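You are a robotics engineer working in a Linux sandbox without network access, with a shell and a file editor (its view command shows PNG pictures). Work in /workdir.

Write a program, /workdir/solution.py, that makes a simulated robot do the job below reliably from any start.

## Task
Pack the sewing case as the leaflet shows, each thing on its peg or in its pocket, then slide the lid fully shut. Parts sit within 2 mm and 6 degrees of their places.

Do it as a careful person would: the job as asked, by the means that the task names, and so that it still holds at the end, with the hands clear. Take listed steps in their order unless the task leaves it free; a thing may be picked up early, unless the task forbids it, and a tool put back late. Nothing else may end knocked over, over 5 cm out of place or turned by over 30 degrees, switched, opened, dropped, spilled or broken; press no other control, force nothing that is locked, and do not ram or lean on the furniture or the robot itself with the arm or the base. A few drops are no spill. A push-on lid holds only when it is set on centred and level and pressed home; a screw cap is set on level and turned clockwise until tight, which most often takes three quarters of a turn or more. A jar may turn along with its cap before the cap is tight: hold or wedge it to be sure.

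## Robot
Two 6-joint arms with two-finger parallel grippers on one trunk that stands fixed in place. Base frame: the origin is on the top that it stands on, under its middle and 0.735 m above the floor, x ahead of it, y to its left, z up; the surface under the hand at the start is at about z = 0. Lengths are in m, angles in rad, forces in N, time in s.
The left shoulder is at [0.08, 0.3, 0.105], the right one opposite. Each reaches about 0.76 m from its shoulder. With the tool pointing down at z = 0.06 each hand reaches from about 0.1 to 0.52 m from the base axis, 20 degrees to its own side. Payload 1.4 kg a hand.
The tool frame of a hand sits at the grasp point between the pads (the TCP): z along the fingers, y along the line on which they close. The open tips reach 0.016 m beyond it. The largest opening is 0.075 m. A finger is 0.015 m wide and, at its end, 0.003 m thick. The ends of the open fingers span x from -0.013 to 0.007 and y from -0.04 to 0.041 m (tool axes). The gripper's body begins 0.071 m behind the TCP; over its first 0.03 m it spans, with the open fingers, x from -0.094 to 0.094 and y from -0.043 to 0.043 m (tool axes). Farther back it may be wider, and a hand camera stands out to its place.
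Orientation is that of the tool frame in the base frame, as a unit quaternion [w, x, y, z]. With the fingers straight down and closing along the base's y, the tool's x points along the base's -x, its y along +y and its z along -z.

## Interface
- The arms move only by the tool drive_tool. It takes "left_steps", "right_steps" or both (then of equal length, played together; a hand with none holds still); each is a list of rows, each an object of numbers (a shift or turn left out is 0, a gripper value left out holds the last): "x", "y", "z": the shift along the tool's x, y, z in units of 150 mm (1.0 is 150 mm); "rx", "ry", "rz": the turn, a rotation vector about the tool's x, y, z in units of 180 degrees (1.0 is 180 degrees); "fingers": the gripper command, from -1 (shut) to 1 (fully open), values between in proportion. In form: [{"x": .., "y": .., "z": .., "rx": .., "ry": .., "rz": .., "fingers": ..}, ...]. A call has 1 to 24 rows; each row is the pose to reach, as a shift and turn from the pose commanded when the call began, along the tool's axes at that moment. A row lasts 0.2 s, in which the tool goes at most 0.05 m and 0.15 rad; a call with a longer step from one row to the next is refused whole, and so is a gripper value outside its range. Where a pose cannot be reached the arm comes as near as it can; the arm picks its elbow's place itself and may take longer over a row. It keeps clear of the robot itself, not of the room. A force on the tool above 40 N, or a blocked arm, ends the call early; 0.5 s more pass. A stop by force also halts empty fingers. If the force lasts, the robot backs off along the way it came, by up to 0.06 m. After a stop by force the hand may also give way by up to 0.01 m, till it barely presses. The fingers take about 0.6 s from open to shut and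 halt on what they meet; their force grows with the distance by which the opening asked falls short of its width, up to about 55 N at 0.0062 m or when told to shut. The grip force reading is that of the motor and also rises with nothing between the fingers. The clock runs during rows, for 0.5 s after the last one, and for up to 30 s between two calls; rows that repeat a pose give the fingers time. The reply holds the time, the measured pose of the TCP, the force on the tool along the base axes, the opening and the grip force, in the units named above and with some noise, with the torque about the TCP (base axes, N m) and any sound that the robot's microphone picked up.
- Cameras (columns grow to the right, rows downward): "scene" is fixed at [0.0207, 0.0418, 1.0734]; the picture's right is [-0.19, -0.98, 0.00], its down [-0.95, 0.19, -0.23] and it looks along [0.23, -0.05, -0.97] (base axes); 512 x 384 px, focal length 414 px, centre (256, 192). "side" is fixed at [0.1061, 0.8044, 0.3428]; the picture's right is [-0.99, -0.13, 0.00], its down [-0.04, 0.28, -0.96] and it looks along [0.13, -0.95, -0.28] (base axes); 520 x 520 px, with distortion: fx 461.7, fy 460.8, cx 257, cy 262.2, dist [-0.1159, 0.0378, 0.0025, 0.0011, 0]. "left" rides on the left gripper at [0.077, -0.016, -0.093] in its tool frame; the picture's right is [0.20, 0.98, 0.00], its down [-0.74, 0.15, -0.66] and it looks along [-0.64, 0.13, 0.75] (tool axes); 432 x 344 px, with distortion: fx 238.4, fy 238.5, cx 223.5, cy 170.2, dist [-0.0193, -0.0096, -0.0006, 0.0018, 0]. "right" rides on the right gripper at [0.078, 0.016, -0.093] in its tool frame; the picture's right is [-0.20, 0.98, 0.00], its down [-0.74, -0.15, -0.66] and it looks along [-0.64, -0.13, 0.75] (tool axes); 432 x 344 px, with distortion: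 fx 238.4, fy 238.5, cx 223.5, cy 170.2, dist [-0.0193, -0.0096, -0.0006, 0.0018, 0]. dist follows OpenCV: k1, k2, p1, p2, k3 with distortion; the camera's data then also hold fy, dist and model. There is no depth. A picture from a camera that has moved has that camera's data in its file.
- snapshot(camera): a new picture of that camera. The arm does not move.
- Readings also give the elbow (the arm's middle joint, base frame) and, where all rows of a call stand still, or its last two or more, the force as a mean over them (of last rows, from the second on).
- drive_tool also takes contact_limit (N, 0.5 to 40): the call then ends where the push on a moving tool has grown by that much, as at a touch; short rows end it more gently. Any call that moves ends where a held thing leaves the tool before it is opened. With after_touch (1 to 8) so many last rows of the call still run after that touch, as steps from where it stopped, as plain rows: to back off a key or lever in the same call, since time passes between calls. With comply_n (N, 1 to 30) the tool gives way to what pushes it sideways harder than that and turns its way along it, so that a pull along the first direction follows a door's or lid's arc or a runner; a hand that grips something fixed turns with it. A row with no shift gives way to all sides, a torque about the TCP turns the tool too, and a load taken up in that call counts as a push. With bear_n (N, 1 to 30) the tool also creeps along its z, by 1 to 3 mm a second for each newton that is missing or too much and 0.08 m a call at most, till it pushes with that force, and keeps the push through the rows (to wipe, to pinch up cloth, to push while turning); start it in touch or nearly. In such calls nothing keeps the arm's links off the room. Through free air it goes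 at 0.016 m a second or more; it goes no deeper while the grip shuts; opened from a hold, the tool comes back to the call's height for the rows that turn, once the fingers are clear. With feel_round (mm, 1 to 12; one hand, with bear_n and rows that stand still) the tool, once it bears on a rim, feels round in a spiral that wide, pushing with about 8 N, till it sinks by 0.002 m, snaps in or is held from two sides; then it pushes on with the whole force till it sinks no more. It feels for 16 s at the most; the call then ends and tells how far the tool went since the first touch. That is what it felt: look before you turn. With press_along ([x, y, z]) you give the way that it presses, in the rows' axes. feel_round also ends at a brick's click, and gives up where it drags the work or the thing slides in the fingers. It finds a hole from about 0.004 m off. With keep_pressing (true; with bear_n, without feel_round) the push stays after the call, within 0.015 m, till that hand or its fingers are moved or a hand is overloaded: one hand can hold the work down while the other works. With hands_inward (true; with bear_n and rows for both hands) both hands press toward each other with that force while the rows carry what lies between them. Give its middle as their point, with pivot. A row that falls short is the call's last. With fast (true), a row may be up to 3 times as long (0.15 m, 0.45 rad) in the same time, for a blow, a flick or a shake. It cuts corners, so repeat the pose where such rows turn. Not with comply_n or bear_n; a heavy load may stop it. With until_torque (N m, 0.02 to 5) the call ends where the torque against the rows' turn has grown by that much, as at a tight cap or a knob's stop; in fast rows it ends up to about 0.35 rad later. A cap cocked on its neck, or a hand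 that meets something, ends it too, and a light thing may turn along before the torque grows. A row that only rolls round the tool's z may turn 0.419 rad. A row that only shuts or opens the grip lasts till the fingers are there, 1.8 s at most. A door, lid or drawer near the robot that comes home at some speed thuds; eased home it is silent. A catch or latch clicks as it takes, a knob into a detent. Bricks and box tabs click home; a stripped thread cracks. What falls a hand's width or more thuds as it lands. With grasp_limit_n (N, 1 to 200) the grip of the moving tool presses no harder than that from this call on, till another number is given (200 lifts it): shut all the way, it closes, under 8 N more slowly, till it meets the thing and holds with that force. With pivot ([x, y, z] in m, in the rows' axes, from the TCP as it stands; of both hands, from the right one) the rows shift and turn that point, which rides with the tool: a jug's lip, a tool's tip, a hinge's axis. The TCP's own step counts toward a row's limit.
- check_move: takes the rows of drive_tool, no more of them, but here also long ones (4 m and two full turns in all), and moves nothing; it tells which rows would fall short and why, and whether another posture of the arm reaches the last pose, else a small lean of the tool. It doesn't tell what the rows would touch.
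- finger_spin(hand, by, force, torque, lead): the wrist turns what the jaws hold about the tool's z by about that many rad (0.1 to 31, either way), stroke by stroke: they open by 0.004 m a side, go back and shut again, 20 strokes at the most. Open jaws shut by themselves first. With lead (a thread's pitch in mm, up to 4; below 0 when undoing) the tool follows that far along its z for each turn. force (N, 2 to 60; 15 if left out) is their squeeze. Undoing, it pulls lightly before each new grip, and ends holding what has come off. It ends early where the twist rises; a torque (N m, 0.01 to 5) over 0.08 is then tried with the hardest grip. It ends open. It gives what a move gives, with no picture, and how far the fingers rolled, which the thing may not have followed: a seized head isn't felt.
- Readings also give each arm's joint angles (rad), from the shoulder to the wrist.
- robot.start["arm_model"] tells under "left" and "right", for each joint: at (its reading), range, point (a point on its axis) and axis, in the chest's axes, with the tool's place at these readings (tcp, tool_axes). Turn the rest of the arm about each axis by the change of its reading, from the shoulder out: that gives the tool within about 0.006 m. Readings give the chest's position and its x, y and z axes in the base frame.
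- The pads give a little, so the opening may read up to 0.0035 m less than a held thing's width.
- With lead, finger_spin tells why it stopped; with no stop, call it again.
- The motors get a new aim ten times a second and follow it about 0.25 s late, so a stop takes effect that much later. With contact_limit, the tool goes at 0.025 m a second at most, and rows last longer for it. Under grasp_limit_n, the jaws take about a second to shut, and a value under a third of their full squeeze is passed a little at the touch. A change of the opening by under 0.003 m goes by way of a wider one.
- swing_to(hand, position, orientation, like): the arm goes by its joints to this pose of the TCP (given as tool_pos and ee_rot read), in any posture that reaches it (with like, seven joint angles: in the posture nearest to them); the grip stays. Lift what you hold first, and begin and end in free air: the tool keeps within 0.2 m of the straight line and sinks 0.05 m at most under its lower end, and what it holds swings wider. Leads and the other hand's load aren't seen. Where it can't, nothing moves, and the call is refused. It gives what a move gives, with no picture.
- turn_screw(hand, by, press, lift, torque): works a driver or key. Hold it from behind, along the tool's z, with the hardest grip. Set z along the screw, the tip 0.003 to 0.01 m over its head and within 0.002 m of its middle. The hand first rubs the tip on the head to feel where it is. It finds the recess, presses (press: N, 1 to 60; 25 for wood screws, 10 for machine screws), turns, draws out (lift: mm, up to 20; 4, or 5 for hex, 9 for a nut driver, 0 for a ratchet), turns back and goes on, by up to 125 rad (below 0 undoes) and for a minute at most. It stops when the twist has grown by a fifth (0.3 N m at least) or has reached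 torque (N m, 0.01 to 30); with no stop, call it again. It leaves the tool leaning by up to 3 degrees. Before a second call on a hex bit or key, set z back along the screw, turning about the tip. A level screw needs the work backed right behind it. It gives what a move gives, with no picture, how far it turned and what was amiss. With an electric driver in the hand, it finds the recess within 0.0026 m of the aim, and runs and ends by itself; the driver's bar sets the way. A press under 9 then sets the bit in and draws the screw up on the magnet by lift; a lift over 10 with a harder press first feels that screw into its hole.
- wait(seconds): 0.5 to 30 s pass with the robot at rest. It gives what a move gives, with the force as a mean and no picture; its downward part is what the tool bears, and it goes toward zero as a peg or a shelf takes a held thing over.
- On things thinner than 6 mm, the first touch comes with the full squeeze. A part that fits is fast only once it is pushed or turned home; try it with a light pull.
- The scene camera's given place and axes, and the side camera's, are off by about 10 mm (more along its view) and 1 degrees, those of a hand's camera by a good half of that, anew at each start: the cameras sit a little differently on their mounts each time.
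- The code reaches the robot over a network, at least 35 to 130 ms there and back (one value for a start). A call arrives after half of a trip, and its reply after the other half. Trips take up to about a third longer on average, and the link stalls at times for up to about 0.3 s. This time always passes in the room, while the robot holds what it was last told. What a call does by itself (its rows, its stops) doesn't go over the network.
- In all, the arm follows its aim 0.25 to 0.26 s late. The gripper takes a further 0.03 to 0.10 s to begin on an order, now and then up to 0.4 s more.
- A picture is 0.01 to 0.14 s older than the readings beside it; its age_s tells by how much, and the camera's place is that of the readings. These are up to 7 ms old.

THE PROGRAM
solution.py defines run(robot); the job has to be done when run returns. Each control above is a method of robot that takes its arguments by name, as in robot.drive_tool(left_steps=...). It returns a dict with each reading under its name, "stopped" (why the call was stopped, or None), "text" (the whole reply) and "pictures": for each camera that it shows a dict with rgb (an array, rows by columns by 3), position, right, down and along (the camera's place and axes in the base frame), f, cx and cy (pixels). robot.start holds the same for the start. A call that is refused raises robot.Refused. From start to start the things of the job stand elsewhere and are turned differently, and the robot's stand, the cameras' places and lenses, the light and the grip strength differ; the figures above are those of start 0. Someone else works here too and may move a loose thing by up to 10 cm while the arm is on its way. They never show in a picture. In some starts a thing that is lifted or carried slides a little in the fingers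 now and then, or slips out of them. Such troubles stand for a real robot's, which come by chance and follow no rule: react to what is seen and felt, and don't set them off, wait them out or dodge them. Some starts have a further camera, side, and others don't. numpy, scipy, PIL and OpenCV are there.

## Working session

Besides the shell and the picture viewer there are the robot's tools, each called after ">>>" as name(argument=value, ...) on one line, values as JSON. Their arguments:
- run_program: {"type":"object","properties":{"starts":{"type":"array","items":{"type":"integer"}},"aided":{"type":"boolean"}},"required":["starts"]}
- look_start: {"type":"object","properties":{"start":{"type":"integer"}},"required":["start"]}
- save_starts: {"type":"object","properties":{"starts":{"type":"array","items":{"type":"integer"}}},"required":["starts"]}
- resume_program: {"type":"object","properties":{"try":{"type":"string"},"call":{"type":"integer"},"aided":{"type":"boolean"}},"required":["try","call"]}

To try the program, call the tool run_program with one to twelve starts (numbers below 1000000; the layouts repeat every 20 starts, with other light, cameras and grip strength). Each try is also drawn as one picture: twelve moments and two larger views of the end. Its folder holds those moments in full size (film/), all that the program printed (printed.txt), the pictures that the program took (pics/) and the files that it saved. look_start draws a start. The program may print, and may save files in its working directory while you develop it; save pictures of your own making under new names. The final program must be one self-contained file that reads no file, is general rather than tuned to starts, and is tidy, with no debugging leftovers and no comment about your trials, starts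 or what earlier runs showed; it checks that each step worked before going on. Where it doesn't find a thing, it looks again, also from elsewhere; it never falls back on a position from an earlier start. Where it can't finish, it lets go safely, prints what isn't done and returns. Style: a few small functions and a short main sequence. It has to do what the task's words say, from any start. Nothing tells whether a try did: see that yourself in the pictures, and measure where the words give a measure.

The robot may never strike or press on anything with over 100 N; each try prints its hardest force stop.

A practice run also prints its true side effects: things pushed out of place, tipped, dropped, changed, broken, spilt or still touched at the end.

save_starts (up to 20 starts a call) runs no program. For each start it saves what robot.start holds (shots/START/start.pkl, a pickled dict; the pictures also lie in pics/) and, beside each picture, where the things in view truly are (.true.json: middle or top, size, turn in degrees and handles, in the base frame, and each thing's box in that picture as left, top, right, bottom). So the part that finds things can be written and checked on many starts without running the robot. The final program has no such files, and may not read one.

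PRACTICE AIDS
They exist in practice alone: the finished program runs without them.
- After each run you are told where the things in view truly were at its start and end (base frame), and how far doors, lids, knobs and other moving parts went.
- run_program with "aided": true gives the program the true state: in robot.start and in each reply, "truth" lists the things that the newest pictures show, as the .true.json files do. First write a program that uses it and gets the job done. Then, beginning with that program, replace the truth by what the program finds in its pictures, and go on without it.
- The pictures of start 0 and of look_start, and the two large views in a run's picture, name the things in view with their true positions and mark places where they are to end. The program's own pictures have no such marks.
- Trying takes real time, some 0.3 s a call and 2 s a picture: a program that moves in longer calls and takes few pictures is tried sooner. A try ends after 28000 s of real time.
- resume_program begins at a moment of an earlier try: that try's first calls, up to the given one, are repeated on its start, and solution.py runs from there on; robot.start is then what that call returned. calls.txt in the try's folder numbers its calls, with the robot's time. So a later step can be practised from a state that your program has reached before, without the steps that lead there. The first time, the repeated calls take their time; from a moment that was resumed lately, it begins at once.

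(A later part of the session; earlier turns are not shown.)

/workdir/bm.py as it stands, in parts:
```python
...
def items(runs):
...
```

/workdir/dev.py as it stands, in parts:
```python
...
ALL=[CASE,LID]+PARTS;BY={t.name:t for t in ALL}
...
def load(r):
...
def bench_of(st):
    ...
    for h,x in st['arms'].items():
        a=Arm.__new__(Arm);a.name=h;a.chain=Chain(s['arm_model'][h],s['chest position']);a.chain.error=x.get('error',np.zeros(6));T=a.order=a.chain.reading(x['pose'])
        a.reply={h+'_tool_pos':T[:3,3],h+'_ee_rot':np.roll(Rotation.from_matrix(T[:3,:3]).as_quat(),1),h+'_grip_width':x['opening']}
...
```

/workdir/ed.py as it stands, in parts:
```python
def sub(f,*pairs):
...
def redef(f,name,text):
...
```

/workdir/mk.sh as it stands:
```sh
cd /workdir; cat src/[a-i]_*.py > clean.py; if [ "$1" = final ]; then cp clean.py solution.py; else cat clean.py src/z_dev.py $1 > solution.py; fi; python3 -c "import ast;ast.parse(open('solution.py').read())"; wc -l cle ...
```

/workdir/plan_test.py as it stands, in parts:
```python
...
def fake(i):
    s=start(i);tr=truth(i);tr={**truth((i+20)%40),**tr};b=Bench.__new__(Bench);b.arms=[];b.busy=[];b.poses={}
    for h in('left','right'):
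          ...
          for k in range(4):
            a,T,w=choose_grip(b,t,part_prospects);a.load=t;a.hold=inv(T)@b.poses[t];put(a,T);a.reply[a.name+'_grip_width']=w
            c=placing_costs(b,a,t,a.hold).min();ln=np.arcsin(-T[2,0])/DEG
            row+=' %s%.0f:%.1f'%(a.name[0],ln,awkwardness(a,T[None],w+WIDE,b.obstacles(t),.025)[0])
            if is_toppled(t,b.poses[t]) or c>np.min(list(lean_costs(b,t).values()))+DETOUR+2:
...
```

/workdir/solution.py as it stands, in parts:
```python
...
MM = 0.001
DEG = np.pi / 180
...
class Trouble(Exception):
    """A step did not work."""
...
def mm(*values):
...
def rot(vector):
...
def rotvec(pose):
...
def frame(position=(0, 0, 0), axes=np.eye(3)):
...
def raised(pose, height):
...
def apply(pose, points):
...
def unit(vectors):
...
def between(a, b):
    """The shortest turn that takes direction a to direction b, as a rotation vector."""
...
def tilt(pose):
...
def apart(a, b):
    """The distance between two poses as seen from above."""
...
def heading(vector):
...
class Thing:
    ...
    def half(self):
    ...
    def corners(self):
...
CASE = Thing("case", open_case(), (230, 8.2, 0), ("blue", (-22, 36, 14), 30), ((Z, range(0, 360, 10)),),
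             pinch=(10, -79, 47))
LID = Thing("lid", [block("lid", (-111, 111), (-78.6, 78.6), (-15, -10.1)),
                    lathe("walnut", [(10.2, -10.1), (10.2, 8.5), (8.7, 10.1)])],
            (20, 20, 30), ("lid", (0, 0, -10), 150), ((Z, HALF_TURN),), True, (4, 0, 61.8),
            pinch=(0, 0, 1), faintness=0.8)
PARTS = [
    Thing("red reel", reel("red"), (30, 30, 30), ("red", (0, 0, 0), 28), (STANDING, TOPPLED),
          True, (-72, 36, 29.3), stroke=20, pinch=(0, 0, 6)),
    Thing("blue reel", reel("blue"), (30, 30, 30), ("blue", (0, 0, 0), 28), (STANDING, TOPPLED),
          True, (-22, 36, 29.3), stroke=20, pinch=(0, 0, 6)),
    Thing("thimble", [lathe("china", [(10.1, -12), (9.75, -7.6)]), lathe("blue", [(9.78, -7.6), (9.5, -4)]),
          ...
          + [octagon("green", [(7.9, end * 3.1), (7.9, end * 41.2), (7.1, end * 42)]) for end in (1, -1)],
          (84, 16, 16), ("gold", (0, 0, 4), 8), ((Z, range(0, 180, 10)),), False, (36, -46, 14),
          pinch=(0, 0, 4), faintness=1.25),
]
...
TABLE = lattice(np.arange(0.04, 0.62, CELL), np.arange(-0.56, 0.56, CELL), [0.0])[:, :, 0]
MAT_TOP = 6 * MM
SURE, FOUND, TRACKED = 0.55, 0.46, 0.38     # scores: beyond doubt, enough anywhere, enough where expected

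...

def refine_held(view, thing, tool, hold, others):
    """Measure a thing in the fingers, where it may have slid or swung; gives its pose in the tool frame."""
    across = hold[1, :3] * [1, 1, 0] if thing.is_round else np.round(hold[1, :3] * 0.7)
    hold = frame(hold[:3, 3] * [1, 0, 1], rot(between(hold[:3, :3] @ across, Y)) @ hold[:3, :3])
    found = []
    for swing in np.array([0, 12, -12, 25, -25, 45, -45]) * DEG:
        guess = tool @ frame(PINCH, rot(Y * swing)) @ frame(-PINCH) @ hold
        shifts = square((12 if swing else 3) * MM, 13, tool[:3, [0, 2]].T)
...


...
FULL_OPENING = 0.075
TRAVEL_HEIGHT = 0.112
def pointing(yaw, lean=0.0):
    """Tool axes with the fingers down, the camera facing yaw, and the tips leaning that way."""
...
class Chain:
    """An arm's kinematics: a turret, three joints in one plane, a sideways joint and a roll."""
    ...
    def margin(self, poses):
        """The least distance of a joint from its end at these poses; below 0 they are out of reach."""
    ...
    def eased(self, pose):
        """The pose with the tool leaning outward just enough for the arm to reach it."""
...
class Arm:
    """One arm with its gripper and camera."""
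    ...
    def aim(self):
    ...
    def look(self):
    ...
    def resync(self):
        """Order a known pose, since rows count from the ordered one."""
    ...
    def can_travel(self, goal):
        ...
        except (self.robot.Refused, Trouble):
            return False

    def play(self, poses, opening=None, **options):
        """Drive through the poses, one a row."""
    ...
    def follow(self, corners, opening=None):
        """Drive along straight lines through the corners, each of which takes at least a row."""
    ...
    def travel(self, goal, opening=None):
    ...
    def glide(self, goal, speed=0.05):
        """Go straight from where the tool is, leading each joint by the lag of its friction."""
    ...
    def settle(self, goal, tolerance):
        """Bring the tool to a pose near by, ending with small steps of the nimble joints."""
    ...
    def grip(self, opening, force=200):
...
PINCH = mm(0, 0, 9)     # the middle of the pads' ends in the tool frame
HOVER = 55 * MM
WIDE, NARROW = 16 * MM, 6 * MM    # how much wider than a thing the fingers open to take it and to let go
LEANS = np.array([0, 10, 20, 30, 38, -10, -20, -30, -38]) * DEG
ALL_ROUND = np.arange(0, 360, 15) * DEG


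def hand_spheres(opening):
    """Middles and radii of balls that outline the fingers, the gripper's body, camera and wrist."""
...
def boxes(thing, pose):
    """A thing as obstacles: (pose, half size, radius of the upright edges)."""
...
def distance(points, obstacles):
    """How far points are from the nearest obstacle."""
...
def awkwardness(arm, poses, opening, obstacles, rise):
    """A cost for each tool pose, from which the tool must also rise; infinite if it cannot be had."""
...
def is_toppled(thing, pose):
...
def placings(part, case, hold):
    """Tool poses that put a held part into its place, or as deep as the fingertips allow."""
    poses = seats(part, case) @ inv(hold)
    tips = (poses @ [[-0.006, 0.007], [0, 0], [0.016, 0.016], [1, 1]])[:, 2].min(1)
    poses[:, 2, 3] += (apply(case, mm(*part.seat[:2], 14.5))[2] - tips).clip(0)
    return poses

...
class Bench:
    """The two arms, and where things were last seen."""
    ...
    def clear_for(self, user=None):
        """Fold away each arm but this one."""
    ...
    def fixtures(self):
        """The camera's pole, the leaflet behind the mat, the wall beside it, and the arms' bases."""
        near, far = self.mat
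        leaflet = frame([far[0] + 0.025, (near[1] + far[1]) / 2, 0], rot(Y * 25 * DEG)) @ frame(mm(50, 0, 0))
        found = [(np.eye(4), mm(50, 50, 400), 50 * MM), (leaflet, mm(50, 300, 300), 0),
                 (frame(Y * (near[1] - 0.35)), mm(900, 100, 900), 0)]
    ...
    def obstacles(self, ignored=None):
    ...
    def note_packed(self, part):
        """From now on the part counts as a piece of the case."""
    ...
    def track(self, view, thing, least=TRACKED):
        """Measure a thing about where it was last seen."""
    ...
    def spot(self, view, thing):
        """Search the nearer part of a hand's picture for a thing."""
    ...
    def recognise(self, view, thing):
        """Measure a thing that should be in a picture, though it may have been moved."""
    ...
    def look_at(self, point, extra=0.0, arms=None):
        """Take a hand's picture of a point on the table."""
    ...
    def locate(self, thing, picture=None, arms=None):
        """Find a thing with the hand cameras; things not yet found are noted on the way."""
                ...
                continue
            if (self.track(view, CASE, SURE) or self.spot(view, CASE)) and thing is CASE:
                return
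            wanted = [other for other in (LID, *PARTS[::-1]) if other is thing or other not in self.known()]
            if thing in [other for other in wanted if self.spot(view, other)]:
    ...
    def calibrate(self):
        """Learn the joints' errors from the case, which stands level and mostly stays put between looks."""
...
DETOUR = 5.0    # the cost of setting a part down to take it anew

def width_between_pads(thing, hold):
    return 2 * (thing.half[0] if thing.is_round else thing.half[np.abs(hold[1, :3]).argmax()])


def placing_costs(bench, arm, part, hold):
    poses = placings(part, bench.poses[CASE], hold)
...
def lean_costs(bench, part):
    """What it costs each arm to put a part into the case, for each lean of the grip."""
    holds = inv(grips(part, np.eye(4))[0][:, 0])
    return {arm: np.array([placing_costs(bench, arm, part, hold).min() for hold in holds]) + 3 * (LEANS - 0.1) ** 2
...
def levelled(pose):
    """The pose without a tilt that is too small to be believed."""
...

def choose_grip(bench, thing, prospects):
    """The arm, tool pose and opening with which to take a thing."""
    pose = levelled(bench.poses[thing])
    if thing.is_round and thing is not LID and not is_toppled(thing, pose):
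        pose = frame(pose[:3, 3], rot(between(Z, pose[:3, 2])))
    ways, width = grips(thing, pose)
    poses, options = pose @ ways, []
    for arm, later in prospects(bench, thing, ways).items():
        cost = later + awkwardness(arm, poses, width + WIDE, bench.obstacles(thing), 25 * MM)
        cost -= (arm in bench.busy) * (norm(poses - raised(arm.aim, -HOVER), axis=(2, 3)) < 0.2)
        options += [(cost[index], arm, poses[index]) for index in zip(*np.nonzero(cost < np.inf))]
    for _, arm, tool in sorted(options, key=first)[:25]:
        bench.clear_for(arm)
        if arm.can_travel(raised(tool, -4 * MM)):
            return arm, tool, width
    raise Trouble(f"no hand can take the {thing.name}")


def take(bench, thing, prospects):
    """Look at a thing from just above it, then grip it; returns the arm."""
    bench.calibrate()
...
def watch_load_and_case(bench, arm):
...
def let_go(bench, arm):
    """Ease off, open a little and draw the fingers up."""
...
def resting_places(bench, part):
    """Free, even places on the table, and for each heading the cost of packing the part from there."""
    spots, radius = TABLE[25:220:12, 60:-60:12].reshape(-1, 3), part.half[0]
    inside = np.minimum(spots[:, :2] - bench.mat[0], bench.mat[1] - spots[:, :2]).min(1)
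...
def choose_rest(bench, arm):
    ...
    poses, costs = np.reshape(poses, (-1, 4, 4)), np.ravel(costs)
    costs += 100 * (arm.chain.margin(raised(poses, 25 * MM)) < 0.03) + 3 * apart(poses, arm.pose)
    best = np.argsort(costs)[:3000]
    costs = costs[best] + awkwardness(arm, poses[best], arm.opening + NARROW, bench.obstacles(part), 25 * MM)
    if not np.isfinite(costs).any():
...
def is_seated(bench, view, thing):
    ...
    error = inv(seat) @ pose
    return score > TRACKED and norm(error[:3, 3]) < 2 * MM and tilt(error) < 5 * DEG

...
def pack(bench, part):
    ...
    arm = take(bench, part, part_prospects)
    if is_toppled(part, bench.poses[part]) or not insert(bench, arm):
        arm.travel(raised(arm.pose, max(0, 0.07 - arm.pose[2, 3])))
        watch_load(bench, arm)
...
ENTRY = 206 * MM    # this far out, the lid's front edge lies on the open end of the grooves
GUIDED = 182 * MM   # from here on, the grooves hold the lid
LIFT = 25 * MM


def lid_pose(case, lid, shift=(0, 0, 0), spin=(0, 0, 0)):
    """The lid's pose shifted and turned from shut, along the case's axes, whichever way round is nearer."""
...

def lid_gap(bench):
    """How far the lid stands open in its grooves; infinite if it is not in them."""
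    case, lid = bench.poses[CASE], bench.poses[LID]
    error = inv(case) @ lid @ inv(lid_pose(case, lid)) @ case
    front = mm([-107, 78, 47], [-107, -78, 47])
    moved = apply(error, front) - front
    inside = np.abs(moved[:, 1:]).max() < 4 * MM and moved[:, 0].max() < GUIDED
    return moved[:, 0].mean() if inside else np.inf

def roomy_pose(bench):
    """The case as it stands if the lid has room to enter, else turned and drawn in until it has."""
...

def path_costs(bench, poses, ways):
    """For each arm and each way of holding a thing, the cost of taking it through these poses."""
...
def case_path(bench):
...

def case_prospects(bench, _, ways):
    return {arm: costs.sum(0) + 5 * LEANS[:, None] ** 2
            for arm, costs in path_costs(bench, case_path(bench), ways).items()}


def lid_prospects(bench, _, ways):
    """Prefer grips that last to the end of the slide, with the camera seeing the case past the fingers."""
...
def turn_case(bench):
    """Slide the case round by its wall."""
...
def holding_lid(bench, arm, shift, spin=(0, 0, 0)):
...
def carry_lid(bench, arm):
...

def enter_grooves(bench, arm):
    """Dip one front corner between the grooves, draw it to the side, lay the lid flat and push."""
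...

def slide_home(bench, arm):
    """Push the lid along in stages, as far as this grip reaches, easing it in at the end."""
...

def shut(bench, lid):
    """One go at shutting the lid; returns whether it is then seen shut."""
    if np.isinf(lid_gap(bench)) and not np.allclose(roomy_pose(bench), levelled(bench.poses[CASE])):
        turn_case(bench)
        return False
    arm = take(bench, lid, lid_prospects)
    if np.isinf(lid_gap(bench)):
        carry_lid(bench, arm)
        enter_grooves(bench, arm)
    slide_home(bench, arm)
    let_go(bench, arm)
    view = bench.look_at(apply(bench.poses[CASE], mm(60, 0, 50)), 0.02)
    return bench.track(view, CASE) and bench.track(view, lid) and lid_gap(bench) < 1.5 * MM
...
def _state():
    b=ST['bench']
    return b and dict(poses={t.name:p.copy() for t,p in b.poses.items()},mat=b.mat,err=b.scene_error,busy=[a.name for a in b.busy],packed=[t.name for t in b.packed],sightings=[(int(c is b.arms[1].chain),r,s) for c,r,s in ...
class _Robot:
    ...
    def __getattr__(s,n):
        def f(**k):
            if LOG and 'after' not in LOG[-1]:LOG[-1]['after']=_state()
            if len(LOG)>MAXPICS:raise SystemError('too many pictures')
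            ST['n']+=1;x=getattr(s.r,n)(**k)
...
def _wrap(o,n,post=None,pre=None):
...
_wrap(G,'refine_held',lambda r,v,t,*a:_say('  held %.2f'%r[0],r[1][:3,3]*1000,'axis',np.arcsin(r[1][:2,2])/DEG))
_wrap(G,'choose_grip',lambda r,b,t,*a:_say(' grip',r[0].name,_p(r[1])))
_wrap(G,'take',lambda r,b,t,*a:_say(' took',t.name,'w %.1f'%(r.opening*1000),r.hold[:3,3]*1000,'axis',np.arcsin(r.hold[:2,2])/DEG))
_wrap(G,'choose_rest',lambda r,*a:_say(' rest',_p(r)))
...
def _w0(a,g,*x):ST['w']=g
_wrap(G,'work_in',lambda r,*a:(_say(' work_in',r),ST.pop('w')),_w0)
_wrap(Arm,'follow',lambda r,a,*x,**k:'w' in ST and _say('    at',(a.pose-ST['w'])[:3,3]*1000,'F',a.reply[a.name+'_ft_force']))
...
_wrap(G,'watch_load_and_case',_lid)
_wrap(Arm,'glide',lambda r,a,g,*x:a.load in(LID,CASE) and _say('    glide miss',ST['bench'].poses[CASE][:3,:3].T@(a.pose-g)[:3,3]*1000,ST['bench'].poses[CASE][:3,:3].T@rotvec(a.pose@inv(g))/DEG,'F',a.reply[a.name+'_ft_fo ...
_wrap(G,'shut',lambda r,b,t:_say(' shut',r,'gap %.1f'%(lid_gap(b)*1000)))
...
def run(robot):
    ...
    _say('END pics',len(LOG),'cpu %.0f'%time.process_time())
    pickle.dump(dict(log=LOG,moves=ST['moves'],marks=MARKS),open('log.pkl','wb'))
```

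View /workdir/v/a.png

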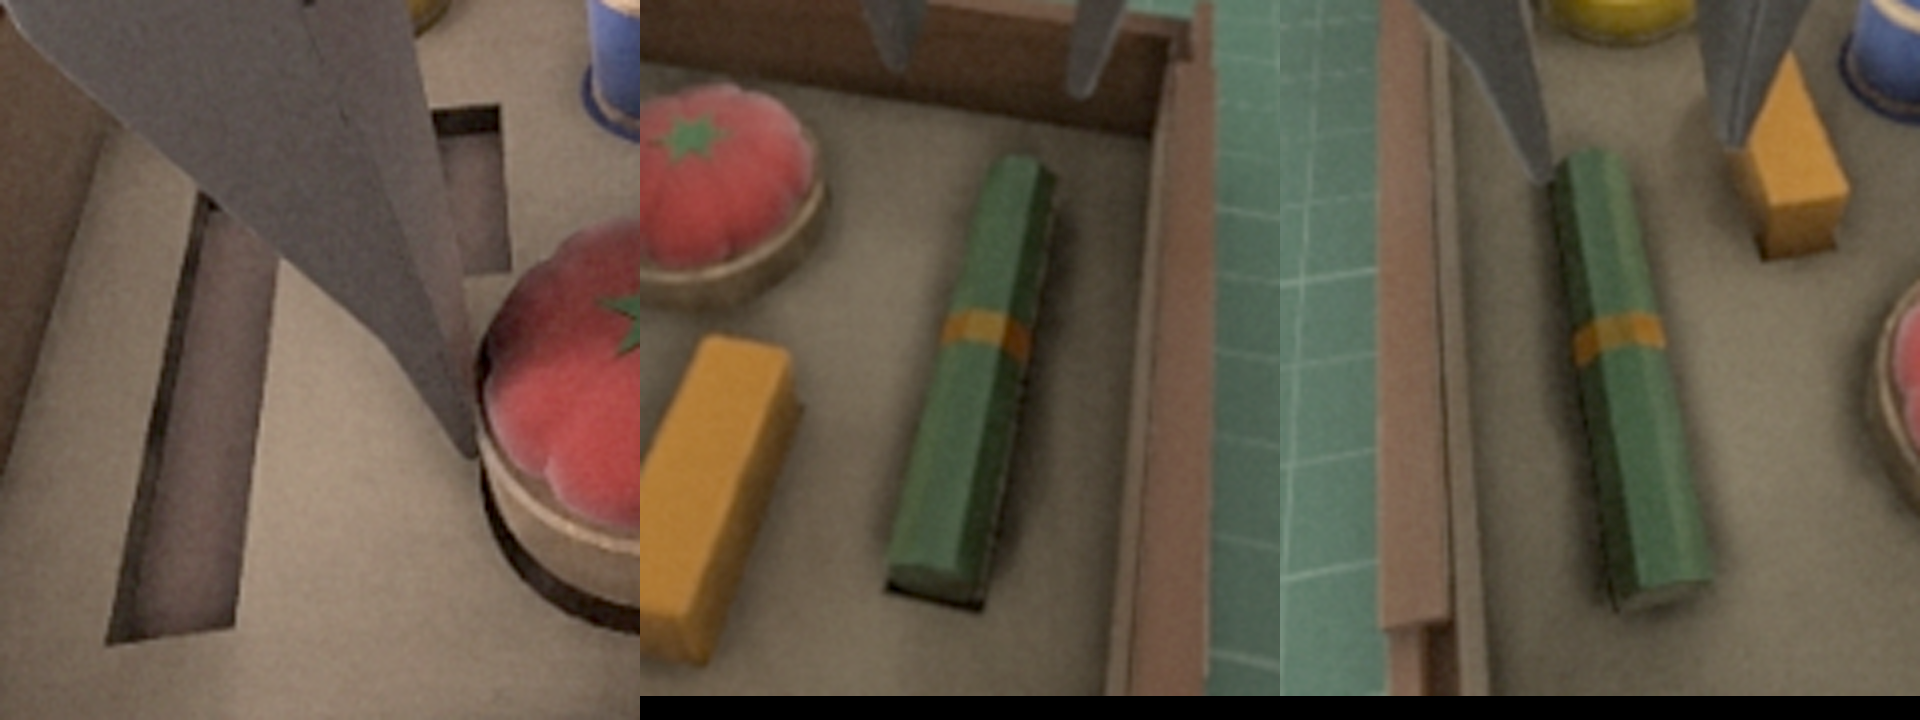

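```bash
cd /workdir && python3 - <<'E'
from ed import *
sub('b_','(36, -46, 14),\n          pinch=(0, 0, 4),','(36, -46, 16),\n          stroke=6, pinch=(0, 0, 5.5),')
sub('f_','[0.016, 0.016]','[0.015, 0.015]','14.5))[2]','13.8))[2]','''WIDE, NARROW = 16 * MM, 6 * MM    # how much wider than a thing the fingers open to take it and to let go
''','''NARROW = 6 * MM         # how much wider than a thing the fingers open to let go
''','''ALL_ROUND = np.arange(0, 360, 15) * DEG
''','''ALL_ROUND = np.arange(0, 360, 15) * DEG
# The plain grip and those for tight spots: cost, spare opening in mm, sideways cant and twist in degrees.
STYLES = [(0, 16, 0, 0), (2, 8, 0, 0), (5, 9, 13, 0), (5, 9, -13, 0), (7, 12, 0, 90), (9, 9, 24, 0), (9, 9, -24, 0)]
''')
redef('f_','grips','''
def grips(thing, pose, cant=0, twist=0):
    """Ways to take a thing where it lies: tool poses in its frame, a row for each lean."""
    up, pinch = pose[2, :3], mm(*thing.pinch)
    if is_toppled(thing, pose):
        up = unit(up * [1, 1, 0]) if thing.is_round else np.round(up * 0.7)
        stance, yaws = np.array([Z, np.cross(up, Z), up]).T, (0, np.pi)
        pinch = Z * max(0, 12 * MM - norm(thing.half * up))
    else:
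        stance, yaws = np.eye(3), ALL_ROUND if thing.is_round else (0, np.pi)
    canted = frame(mm(0, 0, 5), rot(X * cant * DEG)) @ frame(mm(0, 0, 2 * bool(cant) - 5) - PINCH)
    return np.array([[frame(axes=stance) @ frame(pinch, pointing(yaw + twist * DEG, lean)) @ canted
                      for yaw in yaws] for lean in LEANS])


def width_between_pads(thing, hold):
    axis = np.abs(hold[1, :3]).argmax()
    return 2 * thing.half[axis]
''')
sub('f_','''    axis = np.abs(hold[1, :3]).argmax()
    return 2 * thing.half[axis]''','''    return 2 * thing.half[np.abs(hold[1, :3]).argmax()]''')
sub('g_','(near[1] + far[1]) / 2, 0]','(near[1] + far[1]) / 2 - 0.02, 0]','mm(50, 300, 300)','mm(50, 280, 300)',
 '''            if (self.track(view, CASE, SURE) or self.spot(view, CASE)) and thing is CASE:
                return
''','''            if self.recognise(view, CASE) and thing is CASE:
                return
''')
sub('d_','''def refine_held(view''','''def squared(thing, hold):
    """A pose in the tool frame as the closing pads leave it: centred between them and square to them."""
    across = hold[1, :3] * [1, 1, 0] if thing.is_round and abs(hold[1, 2]) < 0.8 else np.round(hold[1, :3] * 0.7)
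    return frame(hold[:3, 3] * [1, 0, 1], rot(between(hold[:3, :3] @ across, Y)) @ hold[:3, :3])


def refine_held(view''','''    across = hold[1, :3] * [1, 1, 0] if thing.is_round else np.round(hold[1, :3] * 0.7)
    hold = frame(hold[:3, 3] * [1, 0, 1], rot(between(hold[:3, :3] @ across, Y)) @ hold[:3, :3])
''','','frame(-PINCH) @ hold','frame(-PINCH) @ squared(thing, hold)','0.55, 0.46, 0.38','0.52, 0.45, 0.40')
sub('h_','''def width_between_pads(thing, hold):
    return 2 * (thing.half[0] if thing.is_round else thing.half[np.abs(hold[1, :3]).argmax()])


''','','grips(part, np.eye(4))[0][:, 0]','grips(part, np.eye(4))[:, 0]')
redef('h_','choose_grip','''
def choose_grip(bench, thing, prospects):
    """The arm, tool pose and opening with which to take a thing."""
    pose = levelled(bench.poses[thing])
    if thing.is_round and thing is not LID and not is_toppled(thing, pose):
        pose = frame(pose[:3, 3], rot(between(Z, pose[:3, 2])))
    later, options = prospects(bench, thing, grips(thing, pose)), []
    for (extra, spare, cant, twist), arm in product(STYLES if thing in PARTS else STYLES[:1], bench.arms):
        poses = pose @ grips(thing, pose, cant, twist)
        opening = width_between_pads(thing, inv(poses[0, 0]) @ pose) + spare * MM
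        if opening < FULL_OPENING:
            cost = extra + later[arm] + awkwardness(arm, poses, opening, bench.obstacles(thing), 25 * MM)
            cost -= (arm in bench.busy) * (norm(poses - raised(arm.aim, -HOVER), axis=(2, 3)) < 0.2)
            options += [(cost[index], arm, poses[index], opening) for index in zip(*np.nonzero(cost < np.inf))]
    for _, arm, tool, opening in sorted(options, key=first)[:60]:
        bench.clear_for(arm)
        if arm.can_travel(raised(tool, -4 * MM)):
            return arm, tool, opening
    raise Trouble(f"no hand can take the {thing.name}")
''')
redef('h_','take','''
def reach_for(bench, thing, prospects):
    """Look at a thing from just above it and bring the open fingers close; returns the arm and its goal."""
    bench.calibrate()
    watcher = None
    for _ in range(6):
        arm, tool, opening = choose_grip(bench, thing, prospects)
        if arm is watcher and apart(tool, arm.pose) < 25 * MM and norm(rotvec(inv(tool) @ arm.pose)) < 25 * DEG:
            arm.follow([arm.chain.eased(raised(tool, HOVER))], opening)
            arm.glide(raised(tool, 20 * MM), 0.1)
            arm.settle(raised(tool, 18 * MM), 2 * MM)
            return arm, tool
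        arm.travel(raised(tool, HOVER), FULL_OPENING)
        view, watcher = arm.look(), arm
        for other, pose in bench.poses.items():
            if other is not thing and (other is CASE or distance(tool[:3, 3], boxes(other, pose)) < 0.07):
                bench.recognise(view, other)
        if not bench.recognise(view, thing):
            bench.locate(thing)
            watcher = None
    raise Trouble(f"the {thing.name} does not stay where it was seen")


def take(bench, thing, prospects):
    """Grip a thing; returns the arm."""
    arm, tool = reach_for(bench, thing, prospects)
    arm.settle(tool, MM)
    opening, hold = arm.opening, inv(arm.pose) @ levelled(bench.poses[thing])
    arm.grip(0, 20 if thing in PARTS else 45)
    if abs(arm.opening + MM - width_between_pads(thing, hold)) > 4.5 * MM:
        arm.grip(opening)
        arm.travel(raised(tool, HOVER))
        raise Trouble(f"the fingers missed the {thing.name}")
    arm.load, arm.hold = thing, squared(thing, hold) if thing in PARTS else hold
    return arm
''')
sub('h_','spots, radius = TABLE[25:220:12, 60:-60:12].reshape(-1, 3), part.half[0]','spots, radius = TABLE[25:220:12, 60:-60:12].reshape(-1, 3), norm(part.corners[:, :2], axis=1).max()',
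 '+ 3 * apart(poses, arm.pose)\n','+ 3 * apart(poses, arm.pose)\n    costs += 20 * part.corners.max() * norm(poses - arm.pose, axis=(1, 2))\n')
redef('h_','work_in','''
def lower_in(arm, goal, stroke):
    """Lower the held part into its place, unless it catches on the way; returns whether it went home."""
    arm.settle(raised(goal, stroke + 2 * MM), 0.6 * MM)
    arm.glide(raised(goal, stroke - 8 * MM), 0.02)
    if arm.pose[2, 3] - goal[2, 3] > stroke - 2.5 * MM:
        return False
    below = raised(arm.pose, goal[2, 3] - arm.pose[2, 3])
    arm.glide(raised(below, -7 * MM), 0.02)
    return arm.pose[2, 3] - goal[2, 3] < 1.8 * MM
''')
redef('h_','insert','''
def bring_over(bench, arm):
    """Carry the held part over its place; returns which of its seats to use, or None if the grip suits none."""
    part, choice = arm.load, None
    for _ in range(5):
        costs = placing_costs(bench, arm, part, arm.hold)
        if not costs.min() < np.min(list(lean_costs(bench, part).values())) + DETOUR + 2:
            return None
        goals = placings(part, bench.poses[CASE], arm.hold)
        if choice is not None and costs[choice] < costs.min() + 1 and apart(goals[choice], arm.pose) < 25 * MM:
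            return choice
        choice = costs.argmin()
        arm.travel(raised(goals[choice], TRAVEL_HEIGHT - goals[choice][2, 3]))
        watch_load_and_case(bench, arm)
    raise Trouble("the case does not stay where it was seen")


def insert(bench, arm, choice):
    """Aim the held part by eye and lower it; where it catches, aim a little to one side."""
    part = arm.load
    goal = placings(part, bench.poses[CASE], arm.hold)[choice]
    arm.follow([arm.chain.eased(raised(goal, arm.aim[2, 3] - goal[2, 3]))])
    arm.glide(arm.chain.eased(raised(goal, 35 * MM)), 0.1)
    for attempt in range(14):
        arm.settle(raised(goal, (part.stroke + 5) * MM), 2 * MM)
        watch_load_and_case(bench, arm)
        goal = placings(part, bench.poses[CASE], arm.hold)[choice]
        if apart(goal, arm.pose) > 15 * MM or arm.chain.margin(goal) < 0.01:
            raise Trouble(f"the {part.name} is not over its place")
        aside = frame(rot(Z * 2.4 * attempt) @ X * 0.55 * MM * attempt ** 0.5)
        if apart(goal, arm.pose) < 4 * MM and lower_in(arm, aside @ goal, part.stroke * MM):
            return let_go(bench, arm)
    raise Trouble(f"the {part.name} does not go in")
''')
sub('h_','''    if is_toppled(part, bench.poses[part]) or not insert(bench, arm):
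''','''    choice = None if is_toppled(part, bench.poses[part]) else bring_over(bench, arm)
    if choice is None:
''','''        return False
    arm.travel(raised(arm.pose, TRAVEL''','''        return False
    insert(bench, arm, choice)
    arm.travel(raised(arm.pose, TRAVEL''','norm(error[:3, 3]) < 2 * MM and tilt(error) < 5 * DEG','norm(error[:3, 3]) < 2 * MM and tilt(error) < 6 * DEG')
redef('i_','lid_gap','''
def lid_gap(bench):
    """How far the lid stands open in its grooves; infinite if it is not in them."""
    lid = inv(bench.poses[CASE]) @ bench.poses[LID]
    out, aside, above = lid[:3, 3] - mm(*LID.seat)
    inside = -8 * MM < out < GUIDED and max(abs(aside), abs(above)) < 7 * MM and abs(lid[0, 0]) > np.cos(5 * DEG)
    return out if inside else np.inf
''')
redef('i_','lid_prospects','''
def entry_prospects(bench, _, ways):
    """Prefer grips in which the camera sees the case past the fingers."""
    case, lid = levelled(bench.poses[CASE]), levelled(bench.poses[LID])
    path = [lid_pose(case, lid, X * (ENTRY + shift)) for shift in mm(0, ENTERING[-1, 0])]
    facing = heading(-(inv(case) @ path[0] @ ways)[..., :3, 0])
    style = 10 * (np.abs(facing) - 130 * DEG) ** 2 + 8 * LEANS[:, None] ** 2
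    return path_costs(bench, path + [raised(lid, path[0][2, 3] - lid[2, 3])], ways, style)


def push_prospects(bench, _, ways):
    """A pad must face the way that the lid slides."""
    style = 200 * ways[..., 1, 1] ** 2 + 8 * LEANS[:, None] ** 2
    return path_costs(bench, [lid_pose(levelled(bench.poses[CASE]), bench.poses[LID], -X * OVERRUN)], ways, style)
''')
redef('i_','path_costs','''
def path_costs(bench, poses, ways, style):
    """For each arm and each way of holding a thing, the cost of taking it through these poses."""
    return {arm: style + sum(awkwardness(arm, pose @ ways, 25 * MM, bench.fixtures(), LIFT) for pose in poses)
            for arm in bench.arms}
''')
redef('i_','case_prospects','''
def case_prospects(bench, _, ways):
    return path_costs(bench, case_path(bench), ways, 5 * LEANS[:, None] ** 2)
''')
sub('i_','''GUIDED = 182 * MM   # from here on, the grooves hold the lid
LIFT = 25 * MM
''','''GUIDED = 184 * MM   # from here on, the grooves hold the lid
OVERRUN = 24 * MM   # takes up the play between the open fingers and the give of the arm
LIFT = 25 * MM
# The lid dips a front corner between the grooves, bears against that side, lies down and moves in:
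# its shift from the entry in mm, and its roll and pitch in degrees.
ENTERING = np.array([(0, -7, 21, -4, -2), (0, -7, 5, -4, -2), (0, 11, 5, -4, -2), (0, 11, -3, 1, -2),
                     (-9, 4, -1, 0.5, -2), (-26, 0, -1, 0, -2), (-42, 0, -2, 0, 0), (-60, 0, -2, 0, 1)])
''')
redef('i_','enter_grooves','''
def entering(bench, arm, side):
    """Tool poses that lead the lid into the grooves by way of one side or the other."""
    stages = np.transpose([np.interp(np.arange(43) / 6, range(len(ENTERING)), column) for column in ENTERING.T])
    return [holding_lid(bench, arm, X * ENTRY + mm(x, side * y, z), (X * side * roll + Y * pitch) * DEG)
            for x, y, z, roll, pitch in stages]


def start_lid(bench):
    """Take the lid by its knob and lead it in until the grooves hold it."""
    arm = take(bench, LID, entry_prospects)
    carry_lid(bench, arm)
    for side in (1, 1, -1, -1) * 2:
        arm.settle(entering(bench, arm, side)[0], 3 * MM)
        watch_load_and_case(bench, arm)
        poses = entering(bench, arm, side)
        if apart(arm.pose, poses[0]) < 8 * MM:
            arm.follow(poses)
            watch_load_and_case(bench, arm)
            if lid_gap(bench) < GUIDED:
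                return let_go(bench, arm)
            arm.follow([holding_lid(bench, arm, [ENTRY, 0, 6 * MM])])
    raise Trouble("the lid does not enter its grooves")
''')
redef('i_','slide_home','''
def push_lid(bench):
    """Push the knob along with one finger, since a gripped lid would wedge, and ease it home."""
    arm, tool = reach_for(bench, LID, push_prospects)
    gap, along = lid_gap(bench), -levelled(bench.poses[CASE])[:3, 0]
    if np.isinf(gap):
        raise Trouble("the lid is not in its grooves")
    tool = raised(tool, 4 * MM) @ frame(mm(4, 0, 0))
    arm.settle(tool, 2 * MM)
    for way, speed in ((gap, 0.05), (gap + OVERRUN, 0.015), (gap, 0.05)):
        arm.glide(frame(along * way) @ tool, speed)
''')
redef('i_','shut','''
def shut(bench, lid):
    """One go at shutting the lid; returns whether it is then seen shut."""
    if np.isinf(lid_gap(bench)):
        if not np.allclose(roomy_pose(bench), levelled(bench.poses[CASE])):
            turn_case(bench)
            return False
        start_lid(bench)
    push_lid(bench)
    view = bench.look_at(apply(bench.poses[CASE], mm(60, 0, 50)), 0.04)
    return bench.track(view, CASE) and bench.track(view, lid) and lid_gap(bench) < 1.5 * MM
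''')
sub('z_',"_wrap(G,'work_in',lambda r,*a:(_say(' work_in',r)","_wrap(G,'lower_in',lambda r,*a:(_say(' lower_in',r)",
"""_wrap(Arm,'glide',lambda r,a,g,*x:a.load in(LID,CASE) and _say('    glide miss',ST['bench'].poses[CASE][:3,:3].T@(a.pose-g)[:3,3]*1000,ST['bench'].poses[CASE][:3,:3].T@rotvec(a.pose@inv(g))/DEG,'F',a.reply[a.name+'_ft_force']))""",
"""_wrap(Arm,'follow',lambda r,a,g,*x:'lid' in MARKS and len(g)>4 and _say('    miss',ST['bench'].poses[CASE][:3,:3].T@(a.pose-g[-1])[:3,3]*1000,ST['bench'].poses[CASE][:3,:3].T@rotvec(a.pose@inv(g[-1]))/DEG,'F',a.reply[a.name+'_ft_force']))""",
"_p(r[1])))\n_wrap(G,'take'","_p(r[1]),'open %.0f'%(r[2]*1000)))\n_wrap(G,'take'",
"""            if len(LOG)>MAXPICS""","""            if ST['bench'] and n!='check_move':ST.setdefault('states',{})[ST['n']]=_state()
            if len(LOG)>MAXPICS""","marks=MARKS)","marks=MARKS,states=ST.get('states'),model={k:robot.start.get(k) for k in('arm_model','chest position')})","err=b.scene_error,","err=b.scene_error,gains=b.gains,")
E
cat > res.py <<'E'
# res.py run (mark name | call) [extra.py] : build solution.py that resumes from that moment
from dev import *
import base64,zlib
D=load(sys.argv[1]);n,st=D['marks'][sys.argv[2]] if sys.argv[2] in D['marks'] else (int(sys.argv[2]),D['states'][int(sys.argv[2])])
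k=int(sys.argv[1].split('start')[1]);s=D.get('model') or start(k)
st.setdefault('gains',np.ones(3))
def plain(x):
    if isinstance(x,np.ndarray):return 'np.array(%r)'%x.tolist()
    if isinstance(x,dict):return '{'+','.join('%r:%s'%(a,plain(b)) for a,b in x.items())+'}'
    if isinstance(x,(list,tuple)):return '['+','.join(map(plain,x))+']'
    return repr(x.item() if isinstance(x,np.generic) else x)
open('resume_part.py','w').write('''
RS=%s
RM=%s
def _init(b,robot):
    st=RS;b.robot=robot;b.arms=[];b.poses={};ALL=(CASE,LID,*PARTS);BY={t.name:t for t in ALL};b.mat=st['mat'];b.scene_error=st['err'];b.gains=st['gains'];b.packed=[];b.models={t:t for t in ALL}
    for n in st['packed']:b.poses[BY[n]]=0;b.note_packed(BY[n])
    b.poses={BY[n]:p for n,p in st['poses'].items()};rep=robot.wait(seconds=.5)
    for h,x in st['arms'].items():
        a=Arm.__new__(Arm);a.robot=robot;a.name=h;a.reply=rep;a.chain=Chain(RM['arm_model'][h],RM['chest position']);a.chain.error=x['error']
        a.load=BY.get(x['load']);a.hold=x['hold'];a.mount=x['mount'];a.gains=x['gains'];a.resync();b.arms.append(a)
    b.busy=[a for a in b.arms if a.name in st['busy']];b.sightings=[(b.arms[k].chain,r,s) for k,r,s in st['sightings']];ST['bench']=b
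Bench.__init__=_init;Bench.survey=lambda b:0
_persist=persist;_np=Bench.note_packed
def persist(b,s,t):t in b.packed or _persist(b,s,t)
Bench.note_packed=lambda b,t:t in b.packed or _np(b,t)
'''%(plain(st),plain({k:s[k] for k in('arm_model','chest position')}))+(open(sys.argv[3]).read() if len(sys.argv)>3 else ''))
os.system('sh mk.sh resume_part.py');print('call',n)
E
python3 res.py 013_start20 lid; sed -n '260,264p' runs/013_start20/calls.txt | cut -c1-120; sed -i 's/b.arms=\[\];b.busy=\[\]/b.arms=[];b.packed=[];b.busy=[]/; s/a.hold=inv(T)@b.poses\[t\];put/a.hold=squared(t,inv(T)@b.poses[t]);o=w;w=width_between_pads(t,a.hold);put/; s/T\[None\],w+WIDE/T[None],o/' plan_test.py; for i in 5 10 17; do OMP_NUM_THREADS=1 python3 plan_test.py $i $((i+1)); done
```

```text
1502 clean.py
call 262
260 408.2 s drive_tool
261 410.2 s drive_tool
262 410.3 s snapshot
263 411.6 s check_move
264 415.4 s drive_tool
 5 |red l10:0.0+0.4 |blu l10:0.0+0.2 |thi r10:0.0+1.5 |tap l-0:0.4+0.6 |pin l20:0.0+0.4 |wax r30:1.2+0.3 |nee r-0:0.0+2.3 2s
10 |red l-0:0.0+0.2 |blu l10:0.0+0.2 |thi r20:0.1+1.5 |tap r-0:0.0+0.4 |pin r20:0.0+0.3 |wax l20:0.9+0.6 |nee r10:1.2+3.2 2s
17 |red l-0:0.1+0.2 |blu r10:0.0+0.3 |thi l20:0.1+1.7 |tap r-0:0.0+0.4 |pin r20:0.0+0.4 |wax l10:1.1+0.4 |nee r10:0.7+3.2 2s
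```

```bash
cd /workdir && ls && wc -l src/*.py
```

```text
ba.py
ba_c.py
ba_f.py
ba_i.py
bm.pkl
bm.py
case.pkl
clean.py
dev.py
ed.py
fing.pkl
items.pkl
mk.sh
o1
o2
old
pb.py
pics
plan_test.py
prof
res.py
resume_part.py
runs
shots
show.py
solution.py
src
start0
t.py
t2.py
util.py
v
   98 src/a_geo.py
  149 src/b_models.py
  211 src/c_fit.py
  122 src/d_find.py
  208 src/e_arm.py
   92 src/f_plan.py
  196 src/g_bench.py
  238 src/h_job.py
  188 src/i_lid.py
   67 src/k0.py
   76 src/z_dev.py
 1645 total
```

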